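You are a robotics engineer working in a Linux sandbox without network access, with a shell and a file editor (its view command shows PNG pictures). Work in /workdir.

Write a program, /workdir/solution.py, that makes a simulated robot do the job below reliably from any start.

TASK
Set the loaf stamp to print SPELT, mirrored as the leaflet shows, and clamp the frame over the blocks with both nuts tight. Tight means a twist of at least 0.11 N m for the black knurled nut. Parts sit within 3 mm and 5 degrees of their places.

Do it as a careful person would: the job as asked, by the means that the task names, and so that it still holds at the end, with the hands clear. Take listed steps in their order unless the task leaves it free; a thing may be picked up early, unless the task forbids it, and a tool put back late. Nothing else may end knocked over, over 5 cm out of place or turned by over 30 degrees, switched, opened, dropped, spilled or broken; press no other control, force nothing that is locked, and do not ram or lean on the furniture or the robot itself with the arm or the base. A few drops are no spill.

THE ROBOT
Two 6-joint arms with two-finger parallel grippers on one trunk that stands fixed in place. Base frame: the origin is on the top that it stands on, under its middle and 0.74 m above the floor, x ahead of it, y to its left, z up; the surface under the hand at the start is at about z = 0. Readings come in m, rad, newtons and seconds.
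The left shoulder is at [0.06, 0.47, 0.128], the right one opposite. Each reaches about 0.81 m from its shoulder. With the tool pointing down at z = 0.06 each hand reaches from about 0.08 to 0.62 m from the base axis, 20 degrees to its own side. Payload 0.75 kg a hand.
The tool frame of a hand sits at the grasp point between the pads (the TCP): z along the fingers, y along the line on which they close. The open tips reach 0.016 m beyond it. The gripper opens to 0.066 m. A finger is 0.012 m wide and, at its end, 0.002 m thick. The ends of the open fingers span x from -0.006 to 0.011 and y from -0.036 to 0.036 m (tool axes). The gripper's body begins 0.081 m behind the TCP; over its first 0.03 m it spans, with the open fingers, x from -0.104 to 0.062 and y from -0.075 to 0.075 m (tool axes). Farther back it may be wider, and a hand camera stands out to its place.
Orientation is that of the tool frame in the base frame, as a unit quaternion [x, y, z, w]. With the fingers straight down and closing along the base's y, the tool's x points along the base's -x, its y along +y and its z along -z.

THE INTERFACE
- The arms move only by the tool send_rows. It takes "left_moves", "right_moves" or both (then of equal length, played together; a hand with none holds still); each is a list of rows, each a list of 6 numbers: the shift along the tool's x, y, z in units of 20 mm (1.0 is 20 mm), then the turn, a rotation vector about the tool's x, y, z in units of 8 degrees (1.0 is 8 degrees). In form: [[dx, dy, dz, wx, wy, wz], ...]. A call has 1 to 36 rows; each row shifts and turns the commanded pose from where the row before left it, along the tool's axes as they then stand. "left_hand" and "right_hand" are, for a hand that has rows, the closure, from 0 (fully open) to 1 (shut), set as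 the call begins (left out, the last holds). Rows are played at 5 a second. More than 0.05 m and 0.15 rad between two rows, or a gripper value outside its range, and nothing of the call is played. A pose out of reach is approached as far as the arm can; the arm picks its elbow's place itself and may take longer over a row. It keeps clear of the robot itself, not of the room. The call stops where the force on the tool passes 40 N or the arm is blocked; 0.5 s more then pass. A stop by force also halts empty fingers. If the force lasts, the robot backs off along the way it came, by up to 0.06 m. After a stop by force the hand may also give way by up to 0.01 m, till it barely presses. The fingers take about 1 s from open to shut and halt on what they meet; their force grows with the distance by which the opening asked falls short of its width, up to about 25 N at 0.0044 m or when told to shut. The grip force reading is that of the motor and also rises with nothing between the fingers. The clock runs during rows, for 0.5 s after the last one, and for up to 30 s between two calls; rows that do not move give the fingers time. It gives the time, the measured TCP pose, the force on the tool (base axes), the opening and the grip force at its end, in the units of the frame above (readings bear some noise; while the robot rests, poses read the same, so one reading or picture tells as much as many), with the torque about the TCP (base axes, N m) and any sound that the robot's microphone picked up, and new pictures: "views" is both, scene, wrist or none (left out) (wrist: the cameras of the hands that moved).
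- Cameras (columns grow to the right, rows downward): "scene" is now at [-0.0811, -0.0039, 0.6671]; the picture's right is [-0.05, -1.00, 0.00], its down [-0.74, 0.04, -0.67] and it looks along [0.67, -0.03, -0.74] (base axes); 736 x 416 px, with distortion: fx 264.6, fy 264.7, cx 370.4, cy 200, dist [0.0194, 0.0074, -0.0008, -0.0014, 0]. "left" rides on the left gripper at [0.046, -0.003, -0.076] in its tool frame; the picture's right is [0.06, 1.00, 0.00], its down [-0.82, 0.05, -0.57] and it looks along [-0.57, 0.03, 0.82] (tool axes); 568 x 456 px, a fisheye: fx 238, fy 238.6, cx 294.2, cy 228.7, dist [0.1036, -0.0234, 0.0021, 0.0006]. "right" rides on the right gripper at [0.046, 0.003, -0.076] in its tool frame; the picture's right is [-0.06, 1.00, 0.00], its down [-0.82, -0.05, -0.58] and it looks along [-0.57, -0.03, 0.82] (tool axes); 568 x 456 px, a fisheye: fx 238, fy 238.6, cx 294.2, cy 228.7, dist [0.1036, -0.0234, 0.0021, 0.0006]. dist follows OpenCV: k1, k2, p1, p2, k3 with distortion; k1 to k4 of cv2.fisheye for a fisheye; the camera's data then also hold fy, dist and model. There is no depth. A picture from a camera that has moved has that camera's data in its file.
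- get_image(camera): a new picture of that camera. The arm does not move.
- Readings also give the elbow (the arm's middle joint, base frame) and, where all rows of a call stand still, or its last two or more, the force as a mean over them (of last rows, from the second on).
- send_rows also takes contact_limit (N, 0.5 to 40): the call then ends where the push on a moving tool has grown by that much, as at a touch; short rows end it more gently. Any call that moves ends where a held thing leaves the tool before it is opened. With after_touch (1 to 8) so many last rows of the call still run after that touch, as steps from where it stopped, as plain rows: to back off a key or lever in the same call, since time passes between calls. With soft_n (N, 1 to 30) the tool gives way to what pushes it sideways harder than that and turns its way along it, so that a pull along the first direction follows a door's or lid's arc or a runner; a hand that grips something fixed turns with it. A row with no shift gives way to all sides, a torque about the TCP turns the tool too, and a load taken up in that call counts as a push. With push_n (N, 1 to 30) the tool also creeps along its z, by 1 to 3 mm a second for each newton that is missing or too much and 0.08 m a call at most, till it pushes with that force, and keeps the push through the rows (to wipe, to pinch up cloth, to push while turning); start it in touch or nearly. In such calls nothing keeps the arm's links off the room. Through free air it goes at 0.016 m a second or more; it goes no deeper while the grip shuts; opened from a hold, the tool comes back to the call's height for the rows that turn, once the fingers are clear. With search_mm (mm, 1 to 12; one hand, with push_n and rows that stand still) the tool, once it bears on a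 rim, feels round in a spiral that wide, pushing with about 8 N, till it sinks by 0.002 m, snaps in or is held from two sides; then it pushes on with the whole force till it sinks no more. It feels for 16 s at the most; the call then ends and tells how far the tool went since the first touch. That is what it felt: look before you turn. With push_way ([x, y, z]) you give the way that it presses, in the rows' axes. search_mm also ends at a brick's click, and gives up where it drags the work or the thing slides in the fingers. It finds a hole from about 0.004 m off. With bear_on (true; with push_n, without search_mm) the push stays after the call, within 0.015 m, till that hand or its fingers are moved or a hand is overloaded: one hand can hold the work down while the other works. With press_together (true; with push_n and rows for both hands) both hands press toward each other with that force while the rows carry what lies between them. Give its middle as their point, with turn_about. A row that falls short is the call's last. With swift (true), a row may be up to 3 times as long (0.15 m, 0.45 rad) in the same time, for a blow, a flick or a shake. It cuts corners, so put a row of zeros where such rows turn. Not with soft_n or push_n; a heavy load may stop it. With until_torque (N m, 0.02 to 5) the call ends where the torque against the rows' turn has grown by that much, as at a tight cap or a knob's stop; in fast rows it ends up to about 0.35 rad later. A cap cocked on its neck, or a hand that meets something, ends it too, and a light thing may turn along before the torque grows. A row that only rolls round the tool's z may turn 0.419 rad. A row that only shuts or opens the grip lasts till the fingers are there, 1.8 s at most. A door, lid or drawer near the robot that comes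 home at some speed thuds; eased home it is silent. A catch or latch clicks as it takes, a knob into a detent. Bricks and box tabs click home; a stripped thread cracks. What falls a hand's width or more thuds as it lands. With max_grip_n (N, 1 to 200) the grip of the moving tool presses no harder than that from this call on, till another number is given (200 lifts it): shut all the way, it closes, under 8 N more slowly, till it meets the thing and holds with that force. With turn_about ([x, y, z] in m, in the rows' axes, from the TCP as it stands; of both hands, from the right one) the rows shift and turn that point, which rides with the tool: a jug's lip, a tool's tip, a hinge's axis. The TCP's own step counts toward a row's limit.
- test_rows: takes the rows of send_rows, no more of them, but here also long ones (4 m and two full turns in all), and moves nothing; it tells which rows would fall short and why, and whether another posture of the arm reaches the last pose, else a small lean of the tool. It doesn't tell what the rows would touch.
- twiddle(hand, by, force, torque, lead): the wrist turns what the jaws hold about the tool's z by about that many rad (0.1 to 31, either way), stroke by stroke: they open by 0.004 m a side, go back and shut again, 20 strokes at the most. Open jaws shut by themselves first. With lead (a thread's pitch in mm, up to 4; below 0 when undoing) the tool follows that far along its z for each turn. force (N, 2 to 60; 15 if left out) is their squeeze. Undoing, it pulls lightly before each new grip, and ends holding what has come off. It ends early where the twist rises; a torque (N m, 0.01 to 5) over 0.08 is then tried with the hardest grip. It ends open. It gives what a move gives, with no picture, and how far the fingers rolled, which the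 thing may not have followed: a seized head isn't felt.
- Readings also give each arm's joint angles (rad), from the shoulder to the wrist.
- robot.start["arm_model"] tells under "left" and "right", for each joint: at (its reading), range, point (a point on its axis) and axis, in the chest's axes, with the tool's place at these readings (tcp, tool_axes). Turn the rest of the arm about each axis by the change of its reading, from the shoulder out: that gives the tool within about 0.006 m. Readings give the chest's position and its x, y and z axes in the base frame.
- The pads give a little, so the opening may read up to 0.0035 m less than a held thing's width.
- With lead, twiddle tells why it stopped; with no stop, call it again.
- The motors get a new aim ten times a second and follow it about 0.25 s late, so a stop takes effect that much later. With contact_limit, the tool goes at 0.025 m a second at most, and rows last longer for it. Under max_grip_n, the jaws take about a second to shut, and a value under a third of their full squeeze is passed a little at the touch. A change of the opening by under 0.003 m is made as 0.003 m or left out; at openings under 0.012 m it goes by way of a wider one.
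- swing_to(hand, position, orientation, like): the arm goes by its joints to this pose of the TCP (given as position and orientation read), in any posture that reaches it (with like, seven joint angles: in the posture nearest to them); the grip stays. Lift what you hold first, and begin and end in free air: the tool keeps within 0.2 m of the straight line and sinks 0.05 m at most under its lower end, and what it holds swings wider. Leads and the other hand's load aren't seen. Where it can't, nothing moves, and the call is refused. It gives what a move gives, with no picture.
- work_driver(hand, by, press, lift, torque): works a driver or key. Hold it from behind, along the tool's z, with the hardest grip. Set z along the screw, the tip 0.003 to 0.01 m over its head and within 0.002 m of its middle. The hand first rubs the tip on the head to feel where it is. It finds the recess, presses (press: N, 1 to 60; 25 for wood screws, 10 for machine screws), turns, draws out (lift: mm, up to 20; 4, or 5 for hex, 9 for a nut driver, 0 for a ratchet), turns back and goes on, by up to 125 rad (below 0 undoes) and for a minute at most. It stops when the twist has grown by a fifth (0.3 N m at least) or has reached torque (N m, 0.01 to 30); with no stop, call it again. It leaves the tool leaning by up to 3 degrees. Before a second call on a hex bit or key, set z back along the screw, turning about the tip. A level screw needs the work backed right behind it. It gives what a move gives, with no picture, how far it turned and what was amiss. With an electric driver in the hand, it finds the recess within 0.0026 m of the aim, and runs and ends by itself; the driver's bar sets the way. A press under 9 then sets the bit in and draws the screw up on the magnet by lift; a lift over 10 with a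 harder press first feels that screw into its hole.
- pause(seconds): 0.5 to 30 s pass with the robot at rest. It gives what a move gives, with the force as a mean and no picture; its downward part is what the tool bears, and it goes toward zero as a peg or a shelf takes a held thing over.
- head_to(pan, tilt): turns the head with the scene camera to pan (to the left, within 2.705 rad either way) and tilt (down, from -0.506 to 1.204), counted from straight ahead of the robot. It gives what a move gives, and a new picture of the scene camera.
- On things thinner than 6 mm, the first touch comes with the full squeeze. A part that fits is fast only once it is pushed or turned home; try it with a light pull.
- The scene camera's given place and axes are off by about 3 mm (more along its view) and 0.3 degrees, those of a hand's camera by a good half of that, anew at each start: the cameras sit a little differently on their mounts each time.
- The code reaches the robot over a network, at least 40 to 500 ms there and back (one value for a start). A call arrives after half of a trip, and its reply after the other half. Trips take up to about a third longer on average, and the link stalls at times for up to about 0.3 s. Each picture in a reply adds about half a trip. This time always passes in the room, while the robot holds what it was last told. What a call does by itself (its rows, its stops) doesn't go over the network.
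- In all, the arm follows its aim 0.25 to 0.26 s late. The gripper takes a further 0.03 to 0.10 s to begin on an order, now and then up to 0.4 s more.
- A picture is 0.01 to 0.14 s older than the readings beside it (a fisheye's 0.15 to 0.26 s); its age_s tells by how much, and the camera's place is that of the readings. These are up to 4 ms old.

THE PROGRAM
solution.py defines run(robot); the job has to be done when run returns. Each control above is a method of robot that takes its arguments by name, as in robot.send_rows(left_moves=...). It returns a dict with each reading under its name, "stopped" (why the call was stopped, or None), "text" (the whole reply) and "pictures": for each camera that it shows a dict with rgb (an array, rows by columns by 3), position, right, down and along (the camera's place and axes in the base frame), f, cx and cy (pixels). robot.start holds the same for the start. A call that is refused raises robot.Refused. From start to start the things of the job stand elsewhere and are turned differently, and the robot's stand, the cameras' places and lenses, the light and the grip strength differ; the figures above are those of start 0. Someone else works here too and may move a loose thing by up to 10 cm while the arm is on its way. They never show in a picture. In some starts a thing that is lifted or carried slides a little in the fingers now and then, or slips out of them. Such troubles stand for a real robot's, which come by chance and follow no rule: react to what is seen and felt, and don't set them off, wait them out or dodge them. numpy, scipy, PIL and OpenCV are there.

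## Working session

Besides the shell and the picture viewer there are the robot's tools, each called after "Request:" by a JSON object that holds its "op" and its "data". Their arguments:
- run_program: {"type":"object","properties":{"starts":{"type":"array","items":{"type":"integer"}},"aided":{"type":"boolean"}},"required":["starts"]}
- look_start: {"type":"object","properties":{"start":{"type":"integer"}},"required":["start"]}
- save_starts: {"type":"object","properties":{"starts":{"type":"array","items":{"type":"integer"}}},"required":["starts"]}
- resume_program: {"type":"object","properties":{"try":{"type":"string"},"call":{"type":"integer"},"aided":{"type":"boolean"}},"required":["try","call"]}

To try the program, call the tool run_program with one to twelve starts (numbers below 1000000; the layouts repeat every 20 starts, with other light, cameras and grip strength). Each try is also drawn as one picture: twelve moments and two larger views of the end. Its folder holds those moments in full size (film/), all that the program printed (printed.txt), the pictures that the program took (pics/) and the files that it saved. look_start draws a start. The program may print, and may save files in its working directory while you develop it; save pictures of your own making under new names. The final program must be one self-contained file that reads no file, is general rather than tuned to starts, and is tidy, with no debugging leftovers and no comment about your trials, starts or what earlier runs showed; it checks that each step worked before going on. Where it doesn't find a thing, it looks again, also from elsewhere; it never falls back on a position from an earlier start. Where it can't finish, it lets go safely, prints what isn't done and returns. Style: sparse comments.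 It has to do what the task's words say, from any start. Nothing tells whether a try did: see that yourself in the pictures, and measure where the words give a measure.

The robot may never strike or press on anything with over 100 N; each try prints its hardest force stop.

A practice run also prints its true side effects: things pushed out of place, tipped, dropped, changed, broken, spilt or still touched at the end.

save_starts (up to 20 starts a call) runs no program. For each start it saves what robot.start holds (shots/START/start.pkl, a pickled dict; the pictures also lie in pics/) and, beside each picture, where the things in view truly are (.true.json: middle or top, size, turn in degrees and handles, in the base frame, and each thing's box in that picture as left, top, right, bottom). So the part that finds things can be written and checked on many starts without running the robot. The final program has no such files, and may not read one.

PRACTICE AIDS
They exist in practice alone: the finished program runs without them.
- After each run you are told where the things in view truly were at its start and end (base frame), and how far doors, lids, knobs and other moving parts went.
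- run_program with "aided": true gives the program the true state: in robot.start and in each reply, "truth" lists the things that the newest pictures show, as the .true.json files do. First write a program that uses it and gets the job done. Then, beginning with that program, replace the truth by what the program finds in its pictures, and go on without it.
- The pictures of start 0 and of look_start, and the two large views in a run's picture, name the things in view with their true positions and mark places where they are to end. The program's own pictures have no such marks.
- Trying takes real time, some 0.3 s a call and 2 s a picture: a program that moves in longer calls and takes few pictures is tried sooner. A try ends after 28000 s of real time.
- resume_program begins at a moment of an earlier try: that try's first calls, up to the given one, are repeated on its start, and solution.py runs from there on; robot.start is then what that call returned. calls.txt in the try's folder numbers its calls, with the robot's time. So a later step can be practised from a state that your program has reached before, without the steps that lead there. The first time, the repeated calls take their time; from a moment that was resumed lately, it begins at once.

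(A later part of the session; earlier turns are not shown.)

```bash
cd /workdir && cat src/e_arm.py; cat show.sh; cat rr.py; ls runs/035_start30* 
```

```text
# ---------------------------------------------------------------- the arms

JOINTS = [0, 1, 3, 4, 5, 6]
FULL_OPENING = 66 * MM
WRIST_BACK = 0.2
PLANNED_REACH = 0.591
GREATEST_REACH = 0.602
TIP = np.array([2, 0, 17]) * MM
DOWN = spin(EY, np.pi)
ROW_UNITS = np.repeat([20 * MM, 8 * DEG], 3)


class Arm:
    """Moves one hand by its joints, allowing for their friction and for the errors of their readings."""

    def __init__(self, robot, hand):
        self.robot, self.hand, self.side = robot, hand, 1 if hand == 'left' else -1
        model = robot.start['arm_model'][hand]
        self.axes = unit(np.array(model['axis'])[JOINTS])
        self.points = np.array(model['point'])[JOINTS] + robot.start['chest position']
        self.zero, self.limits = np.array(model['at'])[JOINTS], np.array(model['range'])[JOINTS]
        self.end = pose(np.add(model['tcp'], robot.start['chest position']),
                        Rotation.from_matrix(np.transpose(model['tool_axes'])).as_matrix())
        self.mount = inv(self.read_pose(robot.start)) @ camera_pose(robot.start['pictures'][hand])
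        self.errors = np.zeros(15)  # joint readings, place of the shoulder, seat of the camera
        self.bias, self.drag = np.zeros(6), np.zeros(6)
        self.sightings, self.command = [], None
        self.held = self.grip = self.taken_at = None
        self.note(robot.start)

    def chain(self, q):
        """The tool's pose by the model, and how it moves with each joint."""
        m, axes, points = np.eye(4), [], []
        for axis, point, angle in zip(self.axes, self.points, q - self.zero):
            axes.append(m[:3, :3] @ axis)
            points.append(apply(m, point))
            r = cv2.Rodrigues(axis * angle)[0]
            m = m @ pose(point - r @ point, r)
        m = m @ self.end
        return m, np.c_[np.cross(axes, m[:3, 3] - points), axes].T

    def tool(self, q=None, errors=None):
        errors = self.errors if errors is None else errors
        return shift(*errors[6:9]) @ self.chain((self.q if q is None else q) + errors[:6])[0]

    def camera(self, q, errors):
        return self.tool(q, errors) @ pose(errors[9:12], errors[12:]) @ self.mount

    def joints_for(self, goal, near=None, reach=GREATEST_REACH):
        """The joint readings at which the tool truly has this pose, or None."""
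        goal = shift(*-self.errors[6:9]) @ goal
        if not 0.83 - reach < norm(apply(goal, -EZ * WRIST_BACK) - self.points[1]) < reach:
            return None
        q = (self.zero if near is None else near) + self.errors[:6]
        for _ in range(25):
            m, slopes = self.chain(q)
            roll = yaw_of(inv(m) @ goal)
            q[5] += roll * np.sign(slopes[3:, 5] @ m[:3, 2])
            error = np.r_[goal[:3, 3] - m[:3, 3], rotvec(goal @ inv(m @ spin(EZ, roll)))]
            if norm(error) < 2e-6:
                q -= self.errors[:6]
                if near is None:
                    q[5] = (q[5] + np.pi) % (2 * np.pi) - np.pi
                room = np.minimum(q - self.limits[:, 0], self.limits[:, 1] - q).min()
                return q if room > (0.1 if reach < GREATEST_REACH else 0.01) and q[4] > 0.2 else None
            step = np.linalg.solve(slopes, error)
            q += step * min(1, 0.4 / np.abs(step).max())
        return None

    def reaches(self, goal):
        return self.joints_for(goal, reach=PLANNED_REACH) is not None

    def read_pose(self, reply):
        return pose(reply[self.hand + '_position'], Rotation.from_quat(reply[self.hand + '_orientation']).as_matrix())

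    def note(self, reply):
        """Takes in a reply; the pose reading is finer than the joint readings and sharpens them."""
        self.reply, self.width = reply, reply[self.hand + '_width']
        q = np.array(reply[self.hand + '_joint angles'])[JOINTS]
        (m, slopes), read = self.chain(q), self.read_pose(reply)
        weights = np.repeat([6, 1], 3)
        error = np.r_[read[:3, 3] - m[:3, 3], rotvec(read @ inv(m))] * weights
        self.q = q + np.linalg.lstsq(np.vstack([slopes * weights[:, None], np.eye(6)]),
                                     np.r_[error, np.zeros(6)], rcond=None)[0]

    def lead(self, q, way):
        """By how much the command must lead the joints to move them this way (0 leaves them at rest)."""
        lever = norm((apply(self.chain(q)[0], -EZ * WRIST_BACK) - self.points[1])[:2])
        sag = np.array([0, 4.5 - 65 * lever, -4, 0, 0, 0]) * 1e-3
        friction = np.array([2, 6.5 + 29 * lever, 6.8, 3, 3, 3]) * 1e-3
        return sag + self.bias + way * (friction + self.drag)

    def take_command(self):
        """Makes the commanded pose a known one, as is needed at first and after a stop."""
        m = self.chain(self.q + self.lead(self.q, 0))[0]
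        self.note(self.robot.swing_to(hand=self.hand, position=m[:3, 3].tolist(),
                                      orientation=Rotation.from_matrix(m[:3, :3]).as_quat().tolist(),
                                      like=list(self.reply[self.hand + '_joint angles'])))
        self.command = m

    def send(self, commands, picture=False, opening=None, **options):
        if self.command is None:
            self.take_command()
        rows = []
        for goal in commands:
            step = twist(inv(self.command) @ goal)
            for left in range(int(max(norm(step[:3]) / 0.047, norm(step[3:]) / 0.145)) + 1, 0, -1):
                step = twist(inv(self.command) @ goal) / left
                rows.append((step / ROW_UNITS).tolist())
                self.command = self.command @ pose(step[:3], step[3:])
        while rows:
            batch, rows = rows[:36], rows[36:]
            if picture and not rows:
                options['views'] = 'wrist'
            if not self.play(batch, opening, **options):
                why = self.reply['stopped'] or 'out of reach'
                trouble = Blocked if 'force' in why or 'blocked' in why else Trouble
                raise trouble('the %s arm stopped: %s' % (self.hand, why))

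    def play(self, rows, opening=None, **options):
        """Sends rows as they are and tells whether all were played."""
        if opening is not None:
            options[self.hand + '_hand'] = float(np.clip(1 - opening / FULL_OPENING, 0, 1))
        command, self.command = self.command, None
        self.note(self.robot.send_rows(**{self.hand + '_moves': rows}, **options))
        if self.reply['stopped'] or 'out of reach' in self.reply['text']:
            return False
        self.command = command
        return True

    def roll(self, angle, step, wait=0, rest=0, **options):
        """Turns the wrist alone, with so many still rows before and after."""
        count = int(np.ceil(abs(angle) / step))
        if self.command is not None:
            self.command = self.command @ spin(EZ, angle)
        still, turning = [[0] * 6], [[0] * 5 + [angle / count / ROW_UNITS[5]]]
        return self.play(still * wait + turning * count + still * rest, **options)

    def torque(self):
        return self.reply[self.hand + '_ft_torque'][2]

    def line(self, start, goal, speed):
        """Joint readings along a straight way of the tool."""
        end = self.joints_for(goal, start if norm(rotvec(inv(self.tool(start)) @ goal)) < 0.1 else None)
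        if end is None:
            raise Trouble('a place is out of the %s arm\'s reach' % self.hand)
        a, b = self.tool(start)[:3, 3], goal[:3, 3]
        turn = max(norm(rotvec(inv(self.tool(start)) @ goal)), abs(end - start)[5] - abs(end - start)[0])
        count, path = int(max(norm(b - a) / speed, turn / 0.13)) + 1, []
        for t in np.arange(1, count) / count:
            q = start + (end - start) * t
            on_line = self.joints_for(pose(a + (b - a) * t, self.tool(q)[:3, :3]), q)
            path.append(q if on_line is None else on_line)
        return path + [end]

    def move(self, *goals, speed=0.03, free=True, picture=False, **options):
        """Takes the tool through the goals; moves through free air also teach the joints' friction."""
        commands, q, way = [], self.q, np.zeros(6)
        for goal in goals:
            start, path = q, self.line(q, goal, speed)
            moving = np.abs(np.array(path) - start).max(0) > 4e-4
            for point in path + path[-1:]:
                way = np.where(np.abs(point - q) > 1e-5, np.sign(point - q), way) * moving
                commands.append(self.chain(point + self.lead(point, way))[0])
                q = point
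        self.send(commands + commands[-1:] * 2 + [self.chain(q + self.lead(q, 0))[0]], picture, **options)
        short = np.clip(q - self.q, -0.02, 0.02) * np.abs(way)
        dbg('move', self, q, way, free)  #dbg
        if free:
            self.bias += 0.2 * short
            self.drag = np.clip(self.drag + 0.08 * short * way, -0.003, 0.01)
        return self.view() if picture else None

    def miss(self, goal, point=TIP):
        return apply(self.tool(), point) - apply(goal, point)

    def settle(self, goal, within=0.7 * MM, height=2 * MM, speed=0.015):
        """Moves to the goal and goes on correcting till the fingertips are there."""
        for _ in range(6):
            miss = self.miss(goal)
            if norm(miss[:2]) < within and abs(miss[2]) < height and norm(rotvec(inv(goal) @ self.tool())) < 8 * within:
                return
            self.move(goal, speed=speed)

    def fingers(self, opening, rows=4):
        if self.command is None:
            self.take_command()
        self.send([self.command] * rows, opening=opening)

    def view(self):
        picture = (self.reply['pictures'] or self.robot.get_image(camera=self.hand)['pictures'])[self.hand]
        return View(picture, self.camera(self.q, self.errors), self.tool(), self.width)

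    def learn(self, view, seen, true):
        """Refits the arm's errors to one more picture in which a thing of known pose was seen."""
        self.sightings.append((self.q, inv(view.camera) @ seen, true))
        expected = np.r_[[0.012] * 3, [0.06] * 3, [0.012] * 3, [0.0025] * 3, [0.004] * 3]

        def misfit(errors):
            return np.concatenate([errors / expected] + [
                twist(inv(true) @ self.camera(q, errors) @ seen) / spread(0.3, 0.5, 0.2, 0.12)
                for q, seen, true in self.sightings])

        self.errors = least_squares(misfit, self.errors, x_scale=expected, loss='soft_l1', f_scale=2).x
        dbg('learn', self, misfit(self.errors)[15:])  #dbg


def hand_points(opening):
    """Points over the fingers and the gripper's body, each with the room that it should keep."""
    rows = []
    for h in np.r_[0:40:4, 40:70:8] * MM:
        for x in np.linspace(-4 * MM - 0.5 * h, 8 * MM + 0.3 * h, 5):
            for y in (opening / 2, opening / 2 + 2 * MM + 0.37 * h):
                rows += [(x, side * y, TIP[2] - h, 0.5 * MM + 0.08 * h) for side in (-1, 1)]
    for z in (-0.081, -0.14):
        rows += [(*p, 8 * MM) for p in grid(np.linspace(-0.104, 0.062, 10), np.linspace(-0.075, 0.075, 9), z).reshape(-1, 3)]
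    rows += [(x, y, -0.068, 5 * MM) for x in (0.03, 0.046, 0.062) for y in (-0.015, 0, 0.015)]
    return np.array(rows)

#!/bin/sh
# show.sh run from to
awk -F'[][]' -v a=$2 -v b=$3 '$2>=a && $2<=b' /workdir/runs/$1*/log.txt | cut -c1-${4:-170}
import pickle,sys,glob
import numpy as np
st,log=pickle.load(open(glob.glob('runs/%s*/rec.pkl'%sys.argv[1])[0],'rb'))
a,b=int(sys.argv[2]),int(sys.argv[3]); full=len(sys.argv)>4
for i in range(a-1,min(b,len(log))):
    n,kw,r=log[i]
    kk={k:(('%d rows'%len(v),np.round(np.sum(v,0),2).tolist()) if k.endswith('moves') else v) for k,v in kw.items() if k not in('like','orientation','position')}
    if isinstance(r,tuple): print(i+1,n,kk,r); continue
    h='left' if 'left' in str(kw) else 'right'
    print(i+1,n,kk,'|',r[h+'_position'],'F',r[h+'_contact_force'],'T',r[h+'_ft_torque'],'w',r[h+'_width'],'g',r[h+'_finger_force'],'q6',r[h+'_joint angles'][-1],(r['stopped'] or '')[:60])
    if full: print('   ',r['text'][:int(sys.argv[4])].replace('\n',' / '))
calls.txt
ck
ex
film
film.png
log.txt
moves.pkl
ov
pics
printed.txt
rec.pkl
solution.py
```

```bash
cd /workdir && ./show.sh 035_start30 330 470 200 | head -130; cat faulty2.py
```

```text
[331]   stroke [ 0.3  1.1 -0.2][ 0.   0.1 35.2] w 25.1 T 0.05 
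[334]   stroke [-0.5  0.4 -1.8][ 0.1 -0.2 34.8] w 25.7 T 0.02 
[337]   stroke [-0.6  0.3 -1.6][ 0.1 -0.2 34.3] w 25.7 T 0.05 
[339]   stroke [-0.4  0.2 -1.4][ 0.1 -0.2 35. ] w 25.1 T 0.01 
[341]   stroke [-0.6 -0.  -1.1][ 0.2 -0.3 35. ] w 25.7 T 0.01 
[343]   stroke [-0.2  0.2 -1. ][ 0.1 -0.2 35. ] w 25.7 T 0.05 
[345]   stroke [ 0.1  0.3 -1.1][ 0.2 -0.1 35.1] w 25.1 T 0.06 
[347]   stroke [-0.2  0.2 -1. ][ 0.2 -0.2 35. ] w 25.7 T 0.03 
[349]   stroke [ 0.4  0.8 -1.3][ 0.   0.  35.4] w 25.7 T -0.01 
[352]   stroke [-0.2  0.6 -1.9][ 0.1 -0.1 34.8] w 25.1 T 0.01 
[355]   stroke [-1.2 -0.2 -1.4][ 0.2 -0.4 34.1] w 25.7 T 0.2 
[359]   stroke [-0.6 -0.2 -2.3][  0.1  -0.2 -30.1] w 25.5 T -0.18 stopped in row 7 (right hand): the torque grew by the amount asked; the commanded pose is 
[365] twists 0.04 [ 0. 20. 28.]
[368]   stock 0.92 495 [-1.3  0.9 -0.5][ 0.3 -0.2 -0.3] walnut sta d[ 5.4 -2.8 -0.5] yaw -0.0 tilt 0.3/0
[368]   see nut None 1.00  True black knur d[ 5.1 -2.6 -0.1] yaw -17.0 tilt 0.3/0
[368]   SEATED ('nut', 1) [ 0.1 -0.  -0.4][ 0. -0.  0.]
[368] checkpoint 1
[368] PLAN nut None at [445. 331.  12.] left turn 270 lean 0 cost 0.0 to [365. 186.  52.] final
[370]   see nut None 0.39  False black knur d[ 6.9 -4.2 -7.5] yaw 85.0 tilt 0.0/90
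[370] PRINT the nut is not where it was
[373] spots [(0.54, array([442., 325.,  30.]))]
[377]     hyp votes 0.57 share 1.00 ink 0.00 black knur d[ 2.8 -3.3 -4.3] yaw 78.3 tilt 89.5/90
[377]     hyp votes 0.55 share 0.67 ink 0.00 black knur d[ 3.6 -2.4 -2.9] yaw 82.4 tilt 90.3/90
[377]     hyp votes 0.49 share 0.72 ink 0.00 black knur d[ 3.7 -2.5 -1.7] yaw -45.1 tilt 43.0/90
[377]     hyp votes 0.48 share 0.65 ink 0.00 black knur d[ 4.4 -2.8 -1.9] yaw 52.1 tilt 37.3/90
[377]     hyp votes 0.48 share 0.67 ink 0.00 black knur d[ 0.9 -2.9 -1.7] yaw -44.5 tilt 63.9/90
[377]     hyp votes 0.48 share 1.00 ink 0.00 black knur d[ 4.1 -2.7 -3.6] yaw -77.0 tilt 87.4/90
[377]     hyp votes 0.47 share 0.69 ink 0.00 black knur d[ 4.6 -1.8 -2.2] yaw 18.2 tilt 12.7/90
[377]     hyp votes 0.43 share 0.62 ink 0.00 black knur d[ 2.4 -3.  -2.1] yaw -30.9 tilt 42.0/90
[377]     hyp votes 0.42 share 0.67 ink 0.00 black knur d[ 5.6 -3.3 -3.6] yaw -71.2 tilt 6.9/90
[377]     hyp votes 0.41 share 0.71 ink 0.00 black knur d[ 4.  -2.9 -1.4] yaw -29.7 tilt 49.7/90
[377]     hyp votes 0.38 share 0.73 ink 0.00 black knur d[ 4.  -2.2 -3.6] yaw 82.8 tilt 37.9/90
[377]     hyp votes 0.38 share 0.66 ink 0.00 black knur d[ 5.7 -3.5 -4.2] yaw 1.5 tilt 8.1/90
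[377]     hyp votes 0.37 share 0.71 ink 0.00 black knur d[ 5.3 -3.2 -3.5] yaw 24.2 tilt 14.8/90
[377]     hyp votes 0.36 share 0.66 ink 0.00 black knur d[ 1.6 -2.6 -1. ] yaw -2.6 tilt 16.8/90
[377]     hyp votes 0.35 share 0.69 ink 0.00 black knur d[ 2.3 -2.7 -2.4] yaw -51.9 tilt 29.2/90
[377]   EXAMINED nut [442. 325.  30.] 4 (None, 'black knur d[ 2.8 -3.3 -4.3] yaw 89.5 tilt 89.5/90')
[377] PLAN nut None at [435. 323.  22.] left turn 0 lean 55 cost 0.0 to [260.   7.  12.] RELAY
[378]   see nut None 0.97  True black knur d[ 1.7 -3.5 -5.6] yaw 89.8 tilt 91.1/90
[382]   grip w 25.3 miss [-0.8 -0.3  1.3]
[385] INJECT drop nut row 1 of 6 [0.2588, 0.0324, 0.0255] [([0.355, 0.074, 0.038], -93.0, 0), ([0.349, -0.042, 0.058], 104.0, 0), ([0.248, 0.01, 0.019], -135.0, 180)]
[385] PRINT the left arm stopped: injected drop
[395] PLAN nut None at [434. 323.  20.] left turn 0 lean 55 cost 0.0 to [260.   7.  12.] RELAY
[396]   see nut None 0.87  True black knur d[ 1.1 -3.8 -4.7] yaw -89.2 tilt 91.5/90
[399]   grip w 25.1 miss [-0.6  0.2 -0.9]
[404] PLAN nut None at [260.   7.  12.] left turn 270 lean 0 cost 0.0 to [365. 186.  52.] final
[405]   see nut None 1.00  True black knur d[ 5.4 -3.4 -0.5] yaw -44.1 tilt 0.0/180
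[408]   grip w 25.1 miss [1.2 0.7 1. ]
[409]   held 0.71  [-0.1 -1.  -0.4][ 0.1  0.2 -0. ] black knur d[ 3.9 -2.5 -0.7] yaw -44.8 tilt 0.2/180
[409]   stock 0.90 251 [-1.5 -0.6 -0.2][-0.1 -0.1 -0.2] walnut sta d[ 3.8 -2.5 -0.2] yaw 0.1 tilt 0.1/0
[413]   hover [ 0.1 -0.5 16.7][-0.  -0.2 -0.1] F [0.0, 0.8, -1.3]
[414]   hover [ 0.6 -0.5  3.8][-0.1 -0.   0. ] F [0.8, -0.3, -1.1]
[417]   stock 0.95 491 [-0.1 -0.2 -0. ][-0.1 -0.1  0.1] walnut sta d[ 3.6 -2.4 -0. ] yaw 0.1 tilt 0.2/0
[417]   stock 0.95 491 [ 0. -0. -0.][-0.1 -0.1 -0. ] walnut sta d[ 3.6 -2.4 -0. ] yaw 0.1 tilt 0.2/0
[417]   see nut None 0.42  False black knur d[ 3.7 -2.4 -1.3] yaw -9.9 tilt 0.2/180
[417]   SEATED ('nut', -1) None
[418]   stock 0.94 437 [ 0.8  0.8 -1. ][0.1 0.4 0.2] walnut sta d[ 4.3 -3.2 -1. ] yaw 0.3 tilt 0.4/0
[418]   see nut None 1.00  True black knur d[ 4.2 -3.5 -0.6] yaw -9.7 tilt 0.4/180
[418]   SEATED ('nut', -1) [0.4 0.  0. ][-0.  0. -0.]
[428]   stroke [ 0.4  1.1 -0.3][-0.1 -0.  34.5] w 25.5 T 0.01 
[432]   stroke [-0.3  0.2 -0.5][-0.1  0.1 34.6] w 25.9 T 0.02 
[434]   stroke [-0.8  0.5 -0.9][-0.3 -0.  35.3] w 25.1 T 0.0 
[437]   stroke [-0.2  0.2 -1. ][-0.1 -0.1 35. ] w 25.6 T 0.05 
[439]   stroke [-0.1  0.7 -1.3][-0.3  0.  34.9] w 25.9 T -0.05 
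[442]   stroke [-0.6  0.6 -1.7][-0.3 -0.2 34.8] w 25.1 T 0.0 
[446]   stroke [-0.6  0.9 -1.5][-0.4 -0.2 34.5] w 25.4 T 0.03 
[449]   stroke [ 0.2  0.5 -1.4][-0.2 -0.1 34.6] w 25.9 T 0.03 
[451]   stroke [-0.9  0.4 -1.7][-0.3 -0.3 35.3] w 25.4 T 0.01 
[455]   stroke [ 0.8  0.7 -0. ][-0.   0.1 34.3] w 25.2 T 0.0 
[457]   stroke [ 0.2  0.9 -0.7][-0.2  0.1 35.1] w 25.9 T 0.02 
[460]   stroke [-1.1  0.5 -0.9][-0.3 -0.2 35. ] w 25.4 T 0.01 
[463]   stroke [-0.3  0.5 -1.1][-0.2 -0.1 34.5] w 25.2 T 0.01 
[465]   stroke [-0.5  0.2 -1.3][-0.2 -0.  35.2] w 25.9 T 0.04 
[467]   stroke [-1.   0.5 -1.2][-0.3 -0.1 34.9] w 25.5 T 0.02 
import sys
sys.path.insert(0,'/workdir')
import harness as H, core as c, numpy as np
def run(robot):
    g=np.random.default_rng(int(robot.start['pictures']['scene']['rgb'].sum())%100000+2)
    F=[dict(what='drop',name='frame',calls=1,at=g.uniform(.6,.85))]
    F+=[dict(what='drop',name='nut',calls=k,at=g.random()) for k in (g.choice([1,2]),g.choice([3,4]),g.choice([5,6,7]))]
    H.S['faults']=F
    H.drive(robot)
    for l in H.OUT:
        if 'INJECT' in l: print(l[:40],l[-110:])
```

```bash
cd /workdir && python3 rr.py 035_start30 395 450 | cut -c1-260
```

```text
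395 head_to {'pan': 0.0, 'tilt': 0.95} | [0.2427, -0.3734, 0.1894] F [-0.2, -0.1, -0.6] T [0.04, 0.03, -0.02] w 0.066 g 0.0 q6 0.504 
396 send_rows {'left_moves': ('15 rows', [-11.29, -3.05, 0.69, 0.28, 4.3, -0.52]), 'views': 'wrist', 'left_hand': 0.0} | [0.4513, 0.3286, 0.0931] F [6.3, -1.0, 0.5] T [0.05, 0.04, -0.03] w 0.066 g 0.1 q6 0.328 
397 send_rows {'left_moves': ('6 rows', [-1.49, 0.03, 1.05, 0.02, 0.04, -0.02]), 'left_hand': 0.4545454545454545} | [0.461, 0.3283, 0.0583] F [2.2, -0.7, 0.1] T [0.07, 0.04, -0.05] w 0.036 g 0.0 q6 0.311 
398 send_rows {'left_moves': ('7 rows', [-0.04, 0.05, 1.23, 0.02, 0.01, -0.04])} | [0.4458, 0.3263, 0.0379] F [2.9, -1.0, -1.1] T [0.05, 0.02, -0.01] w 0.036 g 0.0 q6 0.297 
399 send_rows {'left_moves': ('4 rows', [0.0, 0.0, 0.0, 0.0, 0.0, 0.0]), 'left_hand': 1.0} | [0.4458, 0.3263, 0.0379] F [2.7, -0.7, -0.5] T [0.02, 0.04, -0.06] w 0.0251 g 33.1 q6 0.297 
400 send_rows {'left_moves': ('36 rows', [16.99, -12.46, -4.12, 0.35, -11.02, -3.57])} | [0.2595, 0.0347, 0.0292] F [-1.0, -2.6, 1.9] T [0.1, -0.04, 0.14] w 0.0251 g 33.0 q6 2.101 
401 send_rows {'left_moves': ('3 rows', [-0.43, -0.17, -0.36, 0.1, -0.0, -0.14])} | [0.2594, 0.0348, 0.0288] F [-0.1, 0.2, -2.3] T [-0.04, 0.09, -0.06] w 0.0251 g 32.4 q6 2.101 
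402 send_rows {'left_moves': ('6 rows', [0.46, -0.01, 0.38, 0.0, -0.03, -0.01])} | [0.2618, 0.0331, 0.0253] F [-0.3, 0.6, 4.7] T [0.05, 0.03, -0.08] w 0.0251 g 33.6 q6 2.124 
403 send_rows {'left_moves': ('4 rows', [0.0, 0.0, 0.0, 0.0, 0.0, 0.0]), 'left_hand': 0.4545454545454545} | [0.2615, 0.0323, 0.0252] F [0.4, -0.5, 4.4] T [0.05, -0.02, -0.17] w 0.0361 g 0.1 q6 2.124 
404 send_rows {'left_moves': ('7 rows', [-1.71, -0.08, -1.32, 0.08, 0.01, 0.04])} | [0.2604, 0.0322, 0.0603] F [0.5, -5.1, -1.9] T [-0.03, 0.02, -0.05] w 0.0361 g 0.0 q6 2.03 
405 send_rows {'left_moves': ('27 rows', [-1.99, 0.12, -0.51, 3.78, 3.64, 12.16]), 'views': 'wrist', 'left_hand': 0.0} | [0.2601, 0.0216, 0.0882] F [-1.0, 1.9, -2.9] T [-0.16, -0.15, 0.02] w 0.066 g 0.0 q6 -0.449 
406 send_rows {'left_moves': ('6 rows', [0.01, -0.1, 1.57, -0.01, 0.0, -0.04]), 'left_hand': 0.4545454545454545} | [0.2567, 0.0215, 0.0564] F [-0.1, 1.0, -1.6] T [-0.06, 0.04, -0.02] w 0.036 g 0.1 q6 -0.44 
407 send_rows {'left_moves': ('7 rows', [-0.01, 0.08, 1.19, -0.01, 0.0, -0.03])} | [0.2557, 0.0216, 0.0325] F [-3.3, 7.9, -1.3] T [-0.17, -0.15, -0.02] w 0.036 g 0.1 q6 -0.438 
408 send_rows {'left_moves': ('4 rows', [0.0, 0.0, 0.0, 0.0, 0.0, 0.0]), 'left_hand': 1.0} | [0.2565, 0.0213, 0.0329] F [-0.6, 4.3, -0.2] T [0.01, 0.06, -0.03] w 0.0251 g 32.9 q6 -0.436 
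409 send_rows {'left_moves': ('16 rows', [8.74, 4.95, -4.57, -0.08, -0.13, 0.37]), 'views': 'wrist'} | [0.3596, 0.1961, 0.114] F [-2.8, 1.2, -2.8] T [-0.09, -0.18, 0.05] w 0.0251 g 32.9 q6 -0.906 
410 send_rows {'left_moves': ('5 rows', [0.12, 0.02, 0.18, -0.01, -0.02, 0.02])} | [0.3605, 0.1982, 0.1117] F [-1.4, 0.9, -2.9] T [-0.12, -0.17, 0.03] w 0.0251 g 33.1 q6 -0.916 
411 send_rows {'left_moves': ('7 rows', [0.03, 0.09, 1.19, -0.01, 0.01, -0.03]), 'views': 'wrist'} | [0.361, 0.199, 0.0886] F [-3.5, 3.0, -3.1] T [-0.12, -0.21, -0.01] w 0.0251 g 32.9 q6 -0.916 
412 send_rows {'left_moves': ('5 rows', [-0.01, 0.01, 0.06, -0.0, -0.0, -0.0])} | [0.3603, 0.1967, 0.0861] F [0.7, -1.4, -1.2] T [-0.01, 0.03, 0.01] w 0.0251 g 33.1 q6 -0.92 
413 send_rows {'left_moves': ('5 rows', [0.01, 0.0, -0.01, -0.01, -0.0, -0.0])} | [0.3617, 0.1969, 0.0886] F [0.0, 0.8, -1.3] T [-0.08, -0.12, -0.03] w 0.0251 g 32.9 q6 -0.916 
414 send_rows {'left_moves': ('8 rows', [0.03, 0.04, 0.61, -0.0, 0.0, -0.02])} | [0.3622, 0.197, 0.076] F [0.8, -0.3, -1.1] T [-0.03, -0.1, -0.01] w 0.0251 g 32.5 q6 -0.918 
415 send_rows {'left_moves': ('6 rows', [0.0, 0.0, 0.0, 0.0, 0.0, 4.38])} | [0.3623, 0.1972, 0.0761] F [-0.9, -0.4, -0.6] T [-0.12, -0.09, 0.08] w 0.0251 g 32.4 q6 -1.52 
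416 send_rows {'left_moves': ('6 rows', [0.0, 0.0, 0.0, 0.0, 0.0, -4.38]), 'left_hand': 0.5151515151515151} | [0.3625, 0.1974, 0.0762] F [2.2, -0.7, 0.4] T [0.02, -0.07, -0.04] w 0.0321 g 0.0 q6 -0.927 
417 send_rows {'left_moves': ('6 rows', [-0.08, -0.12, -1.97, 0.05, -0.0, 0.05]), 'views': 'wrist', 'left_hand': 0.0} | [0.3592, 0.1984, 0.1149] F [-3.6, 2.0, -2.4] T [-0.11, -0.2, 0.0] w 0.066 g 0.1 q6 -0.909 
418 send_rows {'left_moves': ('18 rows', [0.59, -0.43, -1.33, -2.34, -1.97, -11.44]), 'views': 'wrist', 'left_hand': 0.0} | [0.3444, 0.2061, 0.1408] F [0.7, 0.5, -0.6] T [-0.1, -0.03, -0.06] w 0.066 g 0.1 q6 1.129 
419 send_rows {'left_moves': ('21 rows', [-0.51, 0.1, 1.39, 2.09, 2.01, 11.5]), 'left_hand': 0.0} | [0.3623, 0.1971, 0.1134] F [-0.4, 0.1, -1.6] T [-0.09, -0.17, 0.03] w 0.066 g 0.0 q6 -0.922 
420 send_rows {'left_moves': ('5 rows', [0.05, 0.04, 0.78, -0.01, 0.0, -0.02]), 'left_hand': 0.4545454545454545} | [0.3615, 0.1975, 0.0986] F [0.9, -0.6, 1.6] T [0.14, 0.12, -0.01] w 0.036 g 0.1 q6 -0.918 
421 send_rows {'left_moves': ('7 rows', [0.04, 0.08, 1.19, -0.0, 0.01, -0.03])} | [0.3624, 0.1974, 0.0746] F [-2.7, 2.3, -2.6] T [-0.12, -0.12, 0.01] w 0.036 g 0.0 q6 -0.92 
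422 send_rows {'left_moves': ('5 rows', [-0.0, -0.0, -0.0, 0.0, -0.0, 0.0])} | [0.3614, 0.1985, 0.0747] F [-1.2, 1.6, 0.0] T [0.07, 0.12, 0.0] w 0.036 g 0.1 q6 -0.92 
423 send_rows {'left_moves': ('5 rows', [-0.01, -0.0, 0.0, -0.0, -0.01, -0.0])} | [0.3625, 0.1972, 0.0748] F [-1.6, 0.7, -1.8] T [-0.11, -0.2, 0.02] w 0.036 g 0.1 q6 -0.925 
424 send_rows {'left_moves': ('5 rows', [0.01, -0.01, 0.0, 0.0, 0.01, 0.0])} | [0.3614, 0.1996, 0.074] F [-4.5, 2.8, -3.7] T [-0.1, -0.21, 0.04] w 0.036 g 0.0 q6 -0.923 
425 send_rows {'left_moves': ('5 rows', [-0.02, 0.0, -0.01, -0.0, -0.01, -0.0])} | [0.3631, 0.1979, 0.0759] F [0.8, -1.2, -2.1] T [-0.09, -0.21, 0.01] w 0.036 g 0.0 q6 -0.918 
426 send_rows {'left_moves': ('5 rows', [0.01, -0.03, 0.01, 0.01, 0.0, 0.0])} | [0.3611, 0.1983, 0.0744] F [-3.8, 3.0, -1.8] T [-0.12, -0.17, -0.02] w 0.036 g 0.3 q6 -0.923 
427 send_rows {'left_moves': ('5 rows', [0.0, 0.0, 0.0, 0.0, 0.0, -4.38]), 'left_hand': 0.5151515151515151} | [0.3616, 0.1986, 0.0746] F [-0.9, 1.4, -1.2] T [-0.07, -0.14, 0.01] w 0.032 g 0.1 q6 -0.321 
428 send_rows {'left_moves': ('13 rows', [0.0, 0.0, 0.0, 0.0, 0.0, 8.75]), 'until_torque': 0.14, 'left_hand': 1.0} | [0.3625, 0.198, 0.0748] F [2.7, -2.1, 0.8] T [0.13, 0.14, 0.01] w 0.0255 g 32.9 q6 -1.524 
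429 send_rows {'left_moves': ('4 rows', [0.0, 0.0, 0.0, 0.0, 0.0, 0.0]), 'left_hand': 0.5151515151515151} | [0.3627, 0.1979, 0.0748] F [1.2, -0.6, 0.1] T [0.07, 0.06, 0.01] w 0.0315 g 0.1 q6 -1.534 
430 send_rows {'left_moves': ('5 rows', [-0.0, 0.0, -0.0, -0.0, 0.0, 0.02])} | [0.3607, 0.1977, 0.0744] F [-3.1, 2.5, -2.1] T [0.01, -0.04, 0.02] w 0.0315 g 0.0 q6 -1.531 
431 send_rows {'left_moves': ('7 rows', [0.0, 0.0, 0.0, 0.0, 0.0, -8.76]), 'left_hand': 0.5151515151515151} | [0.3612, 0.1974, 0.0746] F [0.7, -0.9, -1.3] T [0.09, 0.08, -0.01] w 0.0315 g 0.1 q6 -0.325 
432 send_rows {'left_moves': ('13 rows', [0.0, 0.0, 0.0, 0.0, 0.0, 8.75]), 'until_torque': 0.14, 'left_hand': 1.0} | [0.3615, 0.1975, 0.075] F [1.0, -0.6, -0.5] T [0.07, 0.11, 0.02] w 0.0259 g 32.9 q6 -1.522 
433 send_rows {'left_moves': ('7 rows', [0.0, 0.0, 0.0, 0.0, 0.0, -8.7]), 'left_hand': 0.5151515151515151} | [0.3614, 0.197, 0.0752] F [-0.4, 0.4, -1.2] T [-0.09, -0.1, 0.01] w 0.0318 g 0.1 q6 -0.326 
434 send_rows {'left_moves': ('13 rows', [0.0, 0.0, 0.0, 0.0, 0.0, 8.75]), 'until_torque': 0.14, 'left_hand': 1.0} | [0.3618, 0.197, 0.0753] F [2.6, -1.9, 0.8] T [0.06, 0.01, 0.0] w 0.0251 g 32.5 q6 -1.532 
435 send_rows {'left_moves': ('4 rows', [0.0, 0.0, 0.0, 0.0, 0.0, 0.0]), 'left_hand': 0.5151515151515151} | [0.3617, 0.1971, 0.0753] F [2.7, -2.4, 0.4] T [0.08, 0.07, -0.04] w 0.0321 g 0.1 q6 -1.534 
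436 send_rows {'left_moves': ('7 rows', [0.0, 0.0, 0.0, 0.0, 0.0, -8.79]), 'left_hand': 0.5151515151515151} | [0.3614, 0.1975, 0.0753] F [0.2, -1.1, -0.7] T [0.02, 0.01, 0.02] w 0.0321 g 0.1 q6 -0.318 
437 send_rows {'left_moves': ('13 rows', [0.0, 0.0, 0.0, 0.0, 0.0, 8.75]), 'until_torque': 0.14, 'left_hand': 1.0} | [0.3614, 0.1975, 0.0755] F [0.5, -0.8, 0.0] T [0.1, 0.08, 0.05] w 0.0256 g 33.0 q6 -1.531 
438 send_rows {'left_moves': ('7 rows', [0.0, 0.0, 0.0, 0.0, 0.0, -8.75]), 'left_hand': 0.5151515151515151} | [0.3615, 0.1973, 0.0755] F [0.2, 0.2, -0.3] T [0.01, 0.01, 0.0] w 0.0316 g 0.0 q6 -0.325 
439 send_rows {'left_moves': ('13 rows', [0.0, 0.0, 0.0, 0.0, 0.0, 8.75]), 'until_torque': 0.14, 'left_hand': 1.0} | [0.362, 0.1976, 0.0758] F [0.6, -1.2, 0.0] T [0.13, 0.13, -0.05] w 0.0259 g 33.2 q6 -1.527 
440 send_rows {'left_moves': ('4 rows', [0.0, 0.0, 0.0, 0.0, 0.0, 0.0]), 'left_hand': 0.5151515151515151} | [0.3622, 0.1976, 0.076] F [-0.8, 1.7, -0.8] T [0.03, -0.06, -0.03] w 0.0318 g 0.0 q6 -1.529 
441 send_rows {'left_moves': ('7 rows', [0.0, 0.0, 0.0, 0.0, 0.0, -8.75]), 'left_hand': 0.5151515151515151} | [0.3623, 0.1974, 0.0762] F [1.6, -1.9, 0.2] T [0.02, 0.03, 0.03] w 0.0318 g 0.1 q6 -0.326 
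442 send_rows {'left_moves': ('13 rows', [0.0, 0.0, 0.0, 0.0, 0.0, 8.75]), 'until_torque': 0.14, 'left_hand': 1.0} | [0.362, 0.1971, 0.0761] F [-0.6, 0.5, -0.3] T [-0.08, -0.06, 0.0] w 0.0251 g 32.8 q6 -1.527 
443 send_rows {'left_moves': ('4 rows', [0.0, 0.0, 0.0, 0.0, 0.0, 0.0]), 'left_hand': 0.5151515151515151} | [0.3623, 0.1971, 0.0763] F [2.2, -1.9, 0.4] T [0.14, 0.14, 0.02] w 0.0321 g 0.0 q6 -1.531 
444 send_rows {'left_moves': ('5 rows', [0.01, -0.01, -0.01, -0.0, 0.0, -0.01])} | [0.3623, 0.198, 0.0755] F [2.1, -2.3, 0.7] T [0.03, 0.06, 0.0] w 0.0321 g 0.1 q6 -1.534 
445 send_rows {'left_moves': ('7 rows', [0.0, 0.0, 0.0, 0.0, 0.0, -8.77]), 'left_hand': 0.5151515151515151} | [0.3627, 0.1978, 0.0755] F [-0.2, 0.0, -0.7] T [-0.02, 0.09, -0.03] w 0.0321 g 0.0 q6 -0.312 
446 send_rows {'left_moves': ('13 rows', [0.0, 0.0, 0.0, 0.0, 0.0, 8.75]), 'until_torque': 0.14, 'left_hand': 1.0} | [0.3623, 0.1971, 0.0759] F [2.7, -2.2, 1.4] T [0.12, 0.18, 0.03] w 0.0254 g 32.9 q6 -1.522 
447 send_rows {'left_moves': ('4 rows', [0.0, 0.0, 0.0, 0.0, 0.0, 0.0]), 'left_hand': 0.5151515151515151} | [0.3623, 0.1972, 0.0758] F [0.4, -0.1, -0.7] T [-0.11, -0.07, 0.0] w 0.0324 g 0.1 q6 -1.524 
448 send_rows {'left_moves': ('7 rows', [0.0, 0.0, 0.0, 0.0, 0.0, -8.73]), 'left_hand': 0.5151515151515151} | [0.3626, 0.1972, 0.0758] F [2.4, -2.2, 0.1] T [0.04, -0.05, -0.03] w 0.0324 g 0.0 q6 -0.326 
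449 send_rows {'left_moves': ('13 rows', [0.0, 0.0, 0.0, 0.0, 0.0, 8.75]), 'until_torque': 0.14, 'left_hand': 1.0} | [0.362, 0.1978, 0.0759] F [0.3, 0.2, 0.4] T [0.09, 0.14, 0.03] w 0.0259 g 32.6 q6 -1.524 
450 send_rows {'left_moves': ('7 rows', [0.0, 0.0, 0.0, 0.0, 0.0, -8.7]), 'left_hand': 0.5151515151515151} | [0.3622, 0.1975, 0.0761] F [-0.4, 0.0, -0.5] T [0.13, 0.09, -0.06] w 0.0318 g 0.1 q6 -0.328 
```

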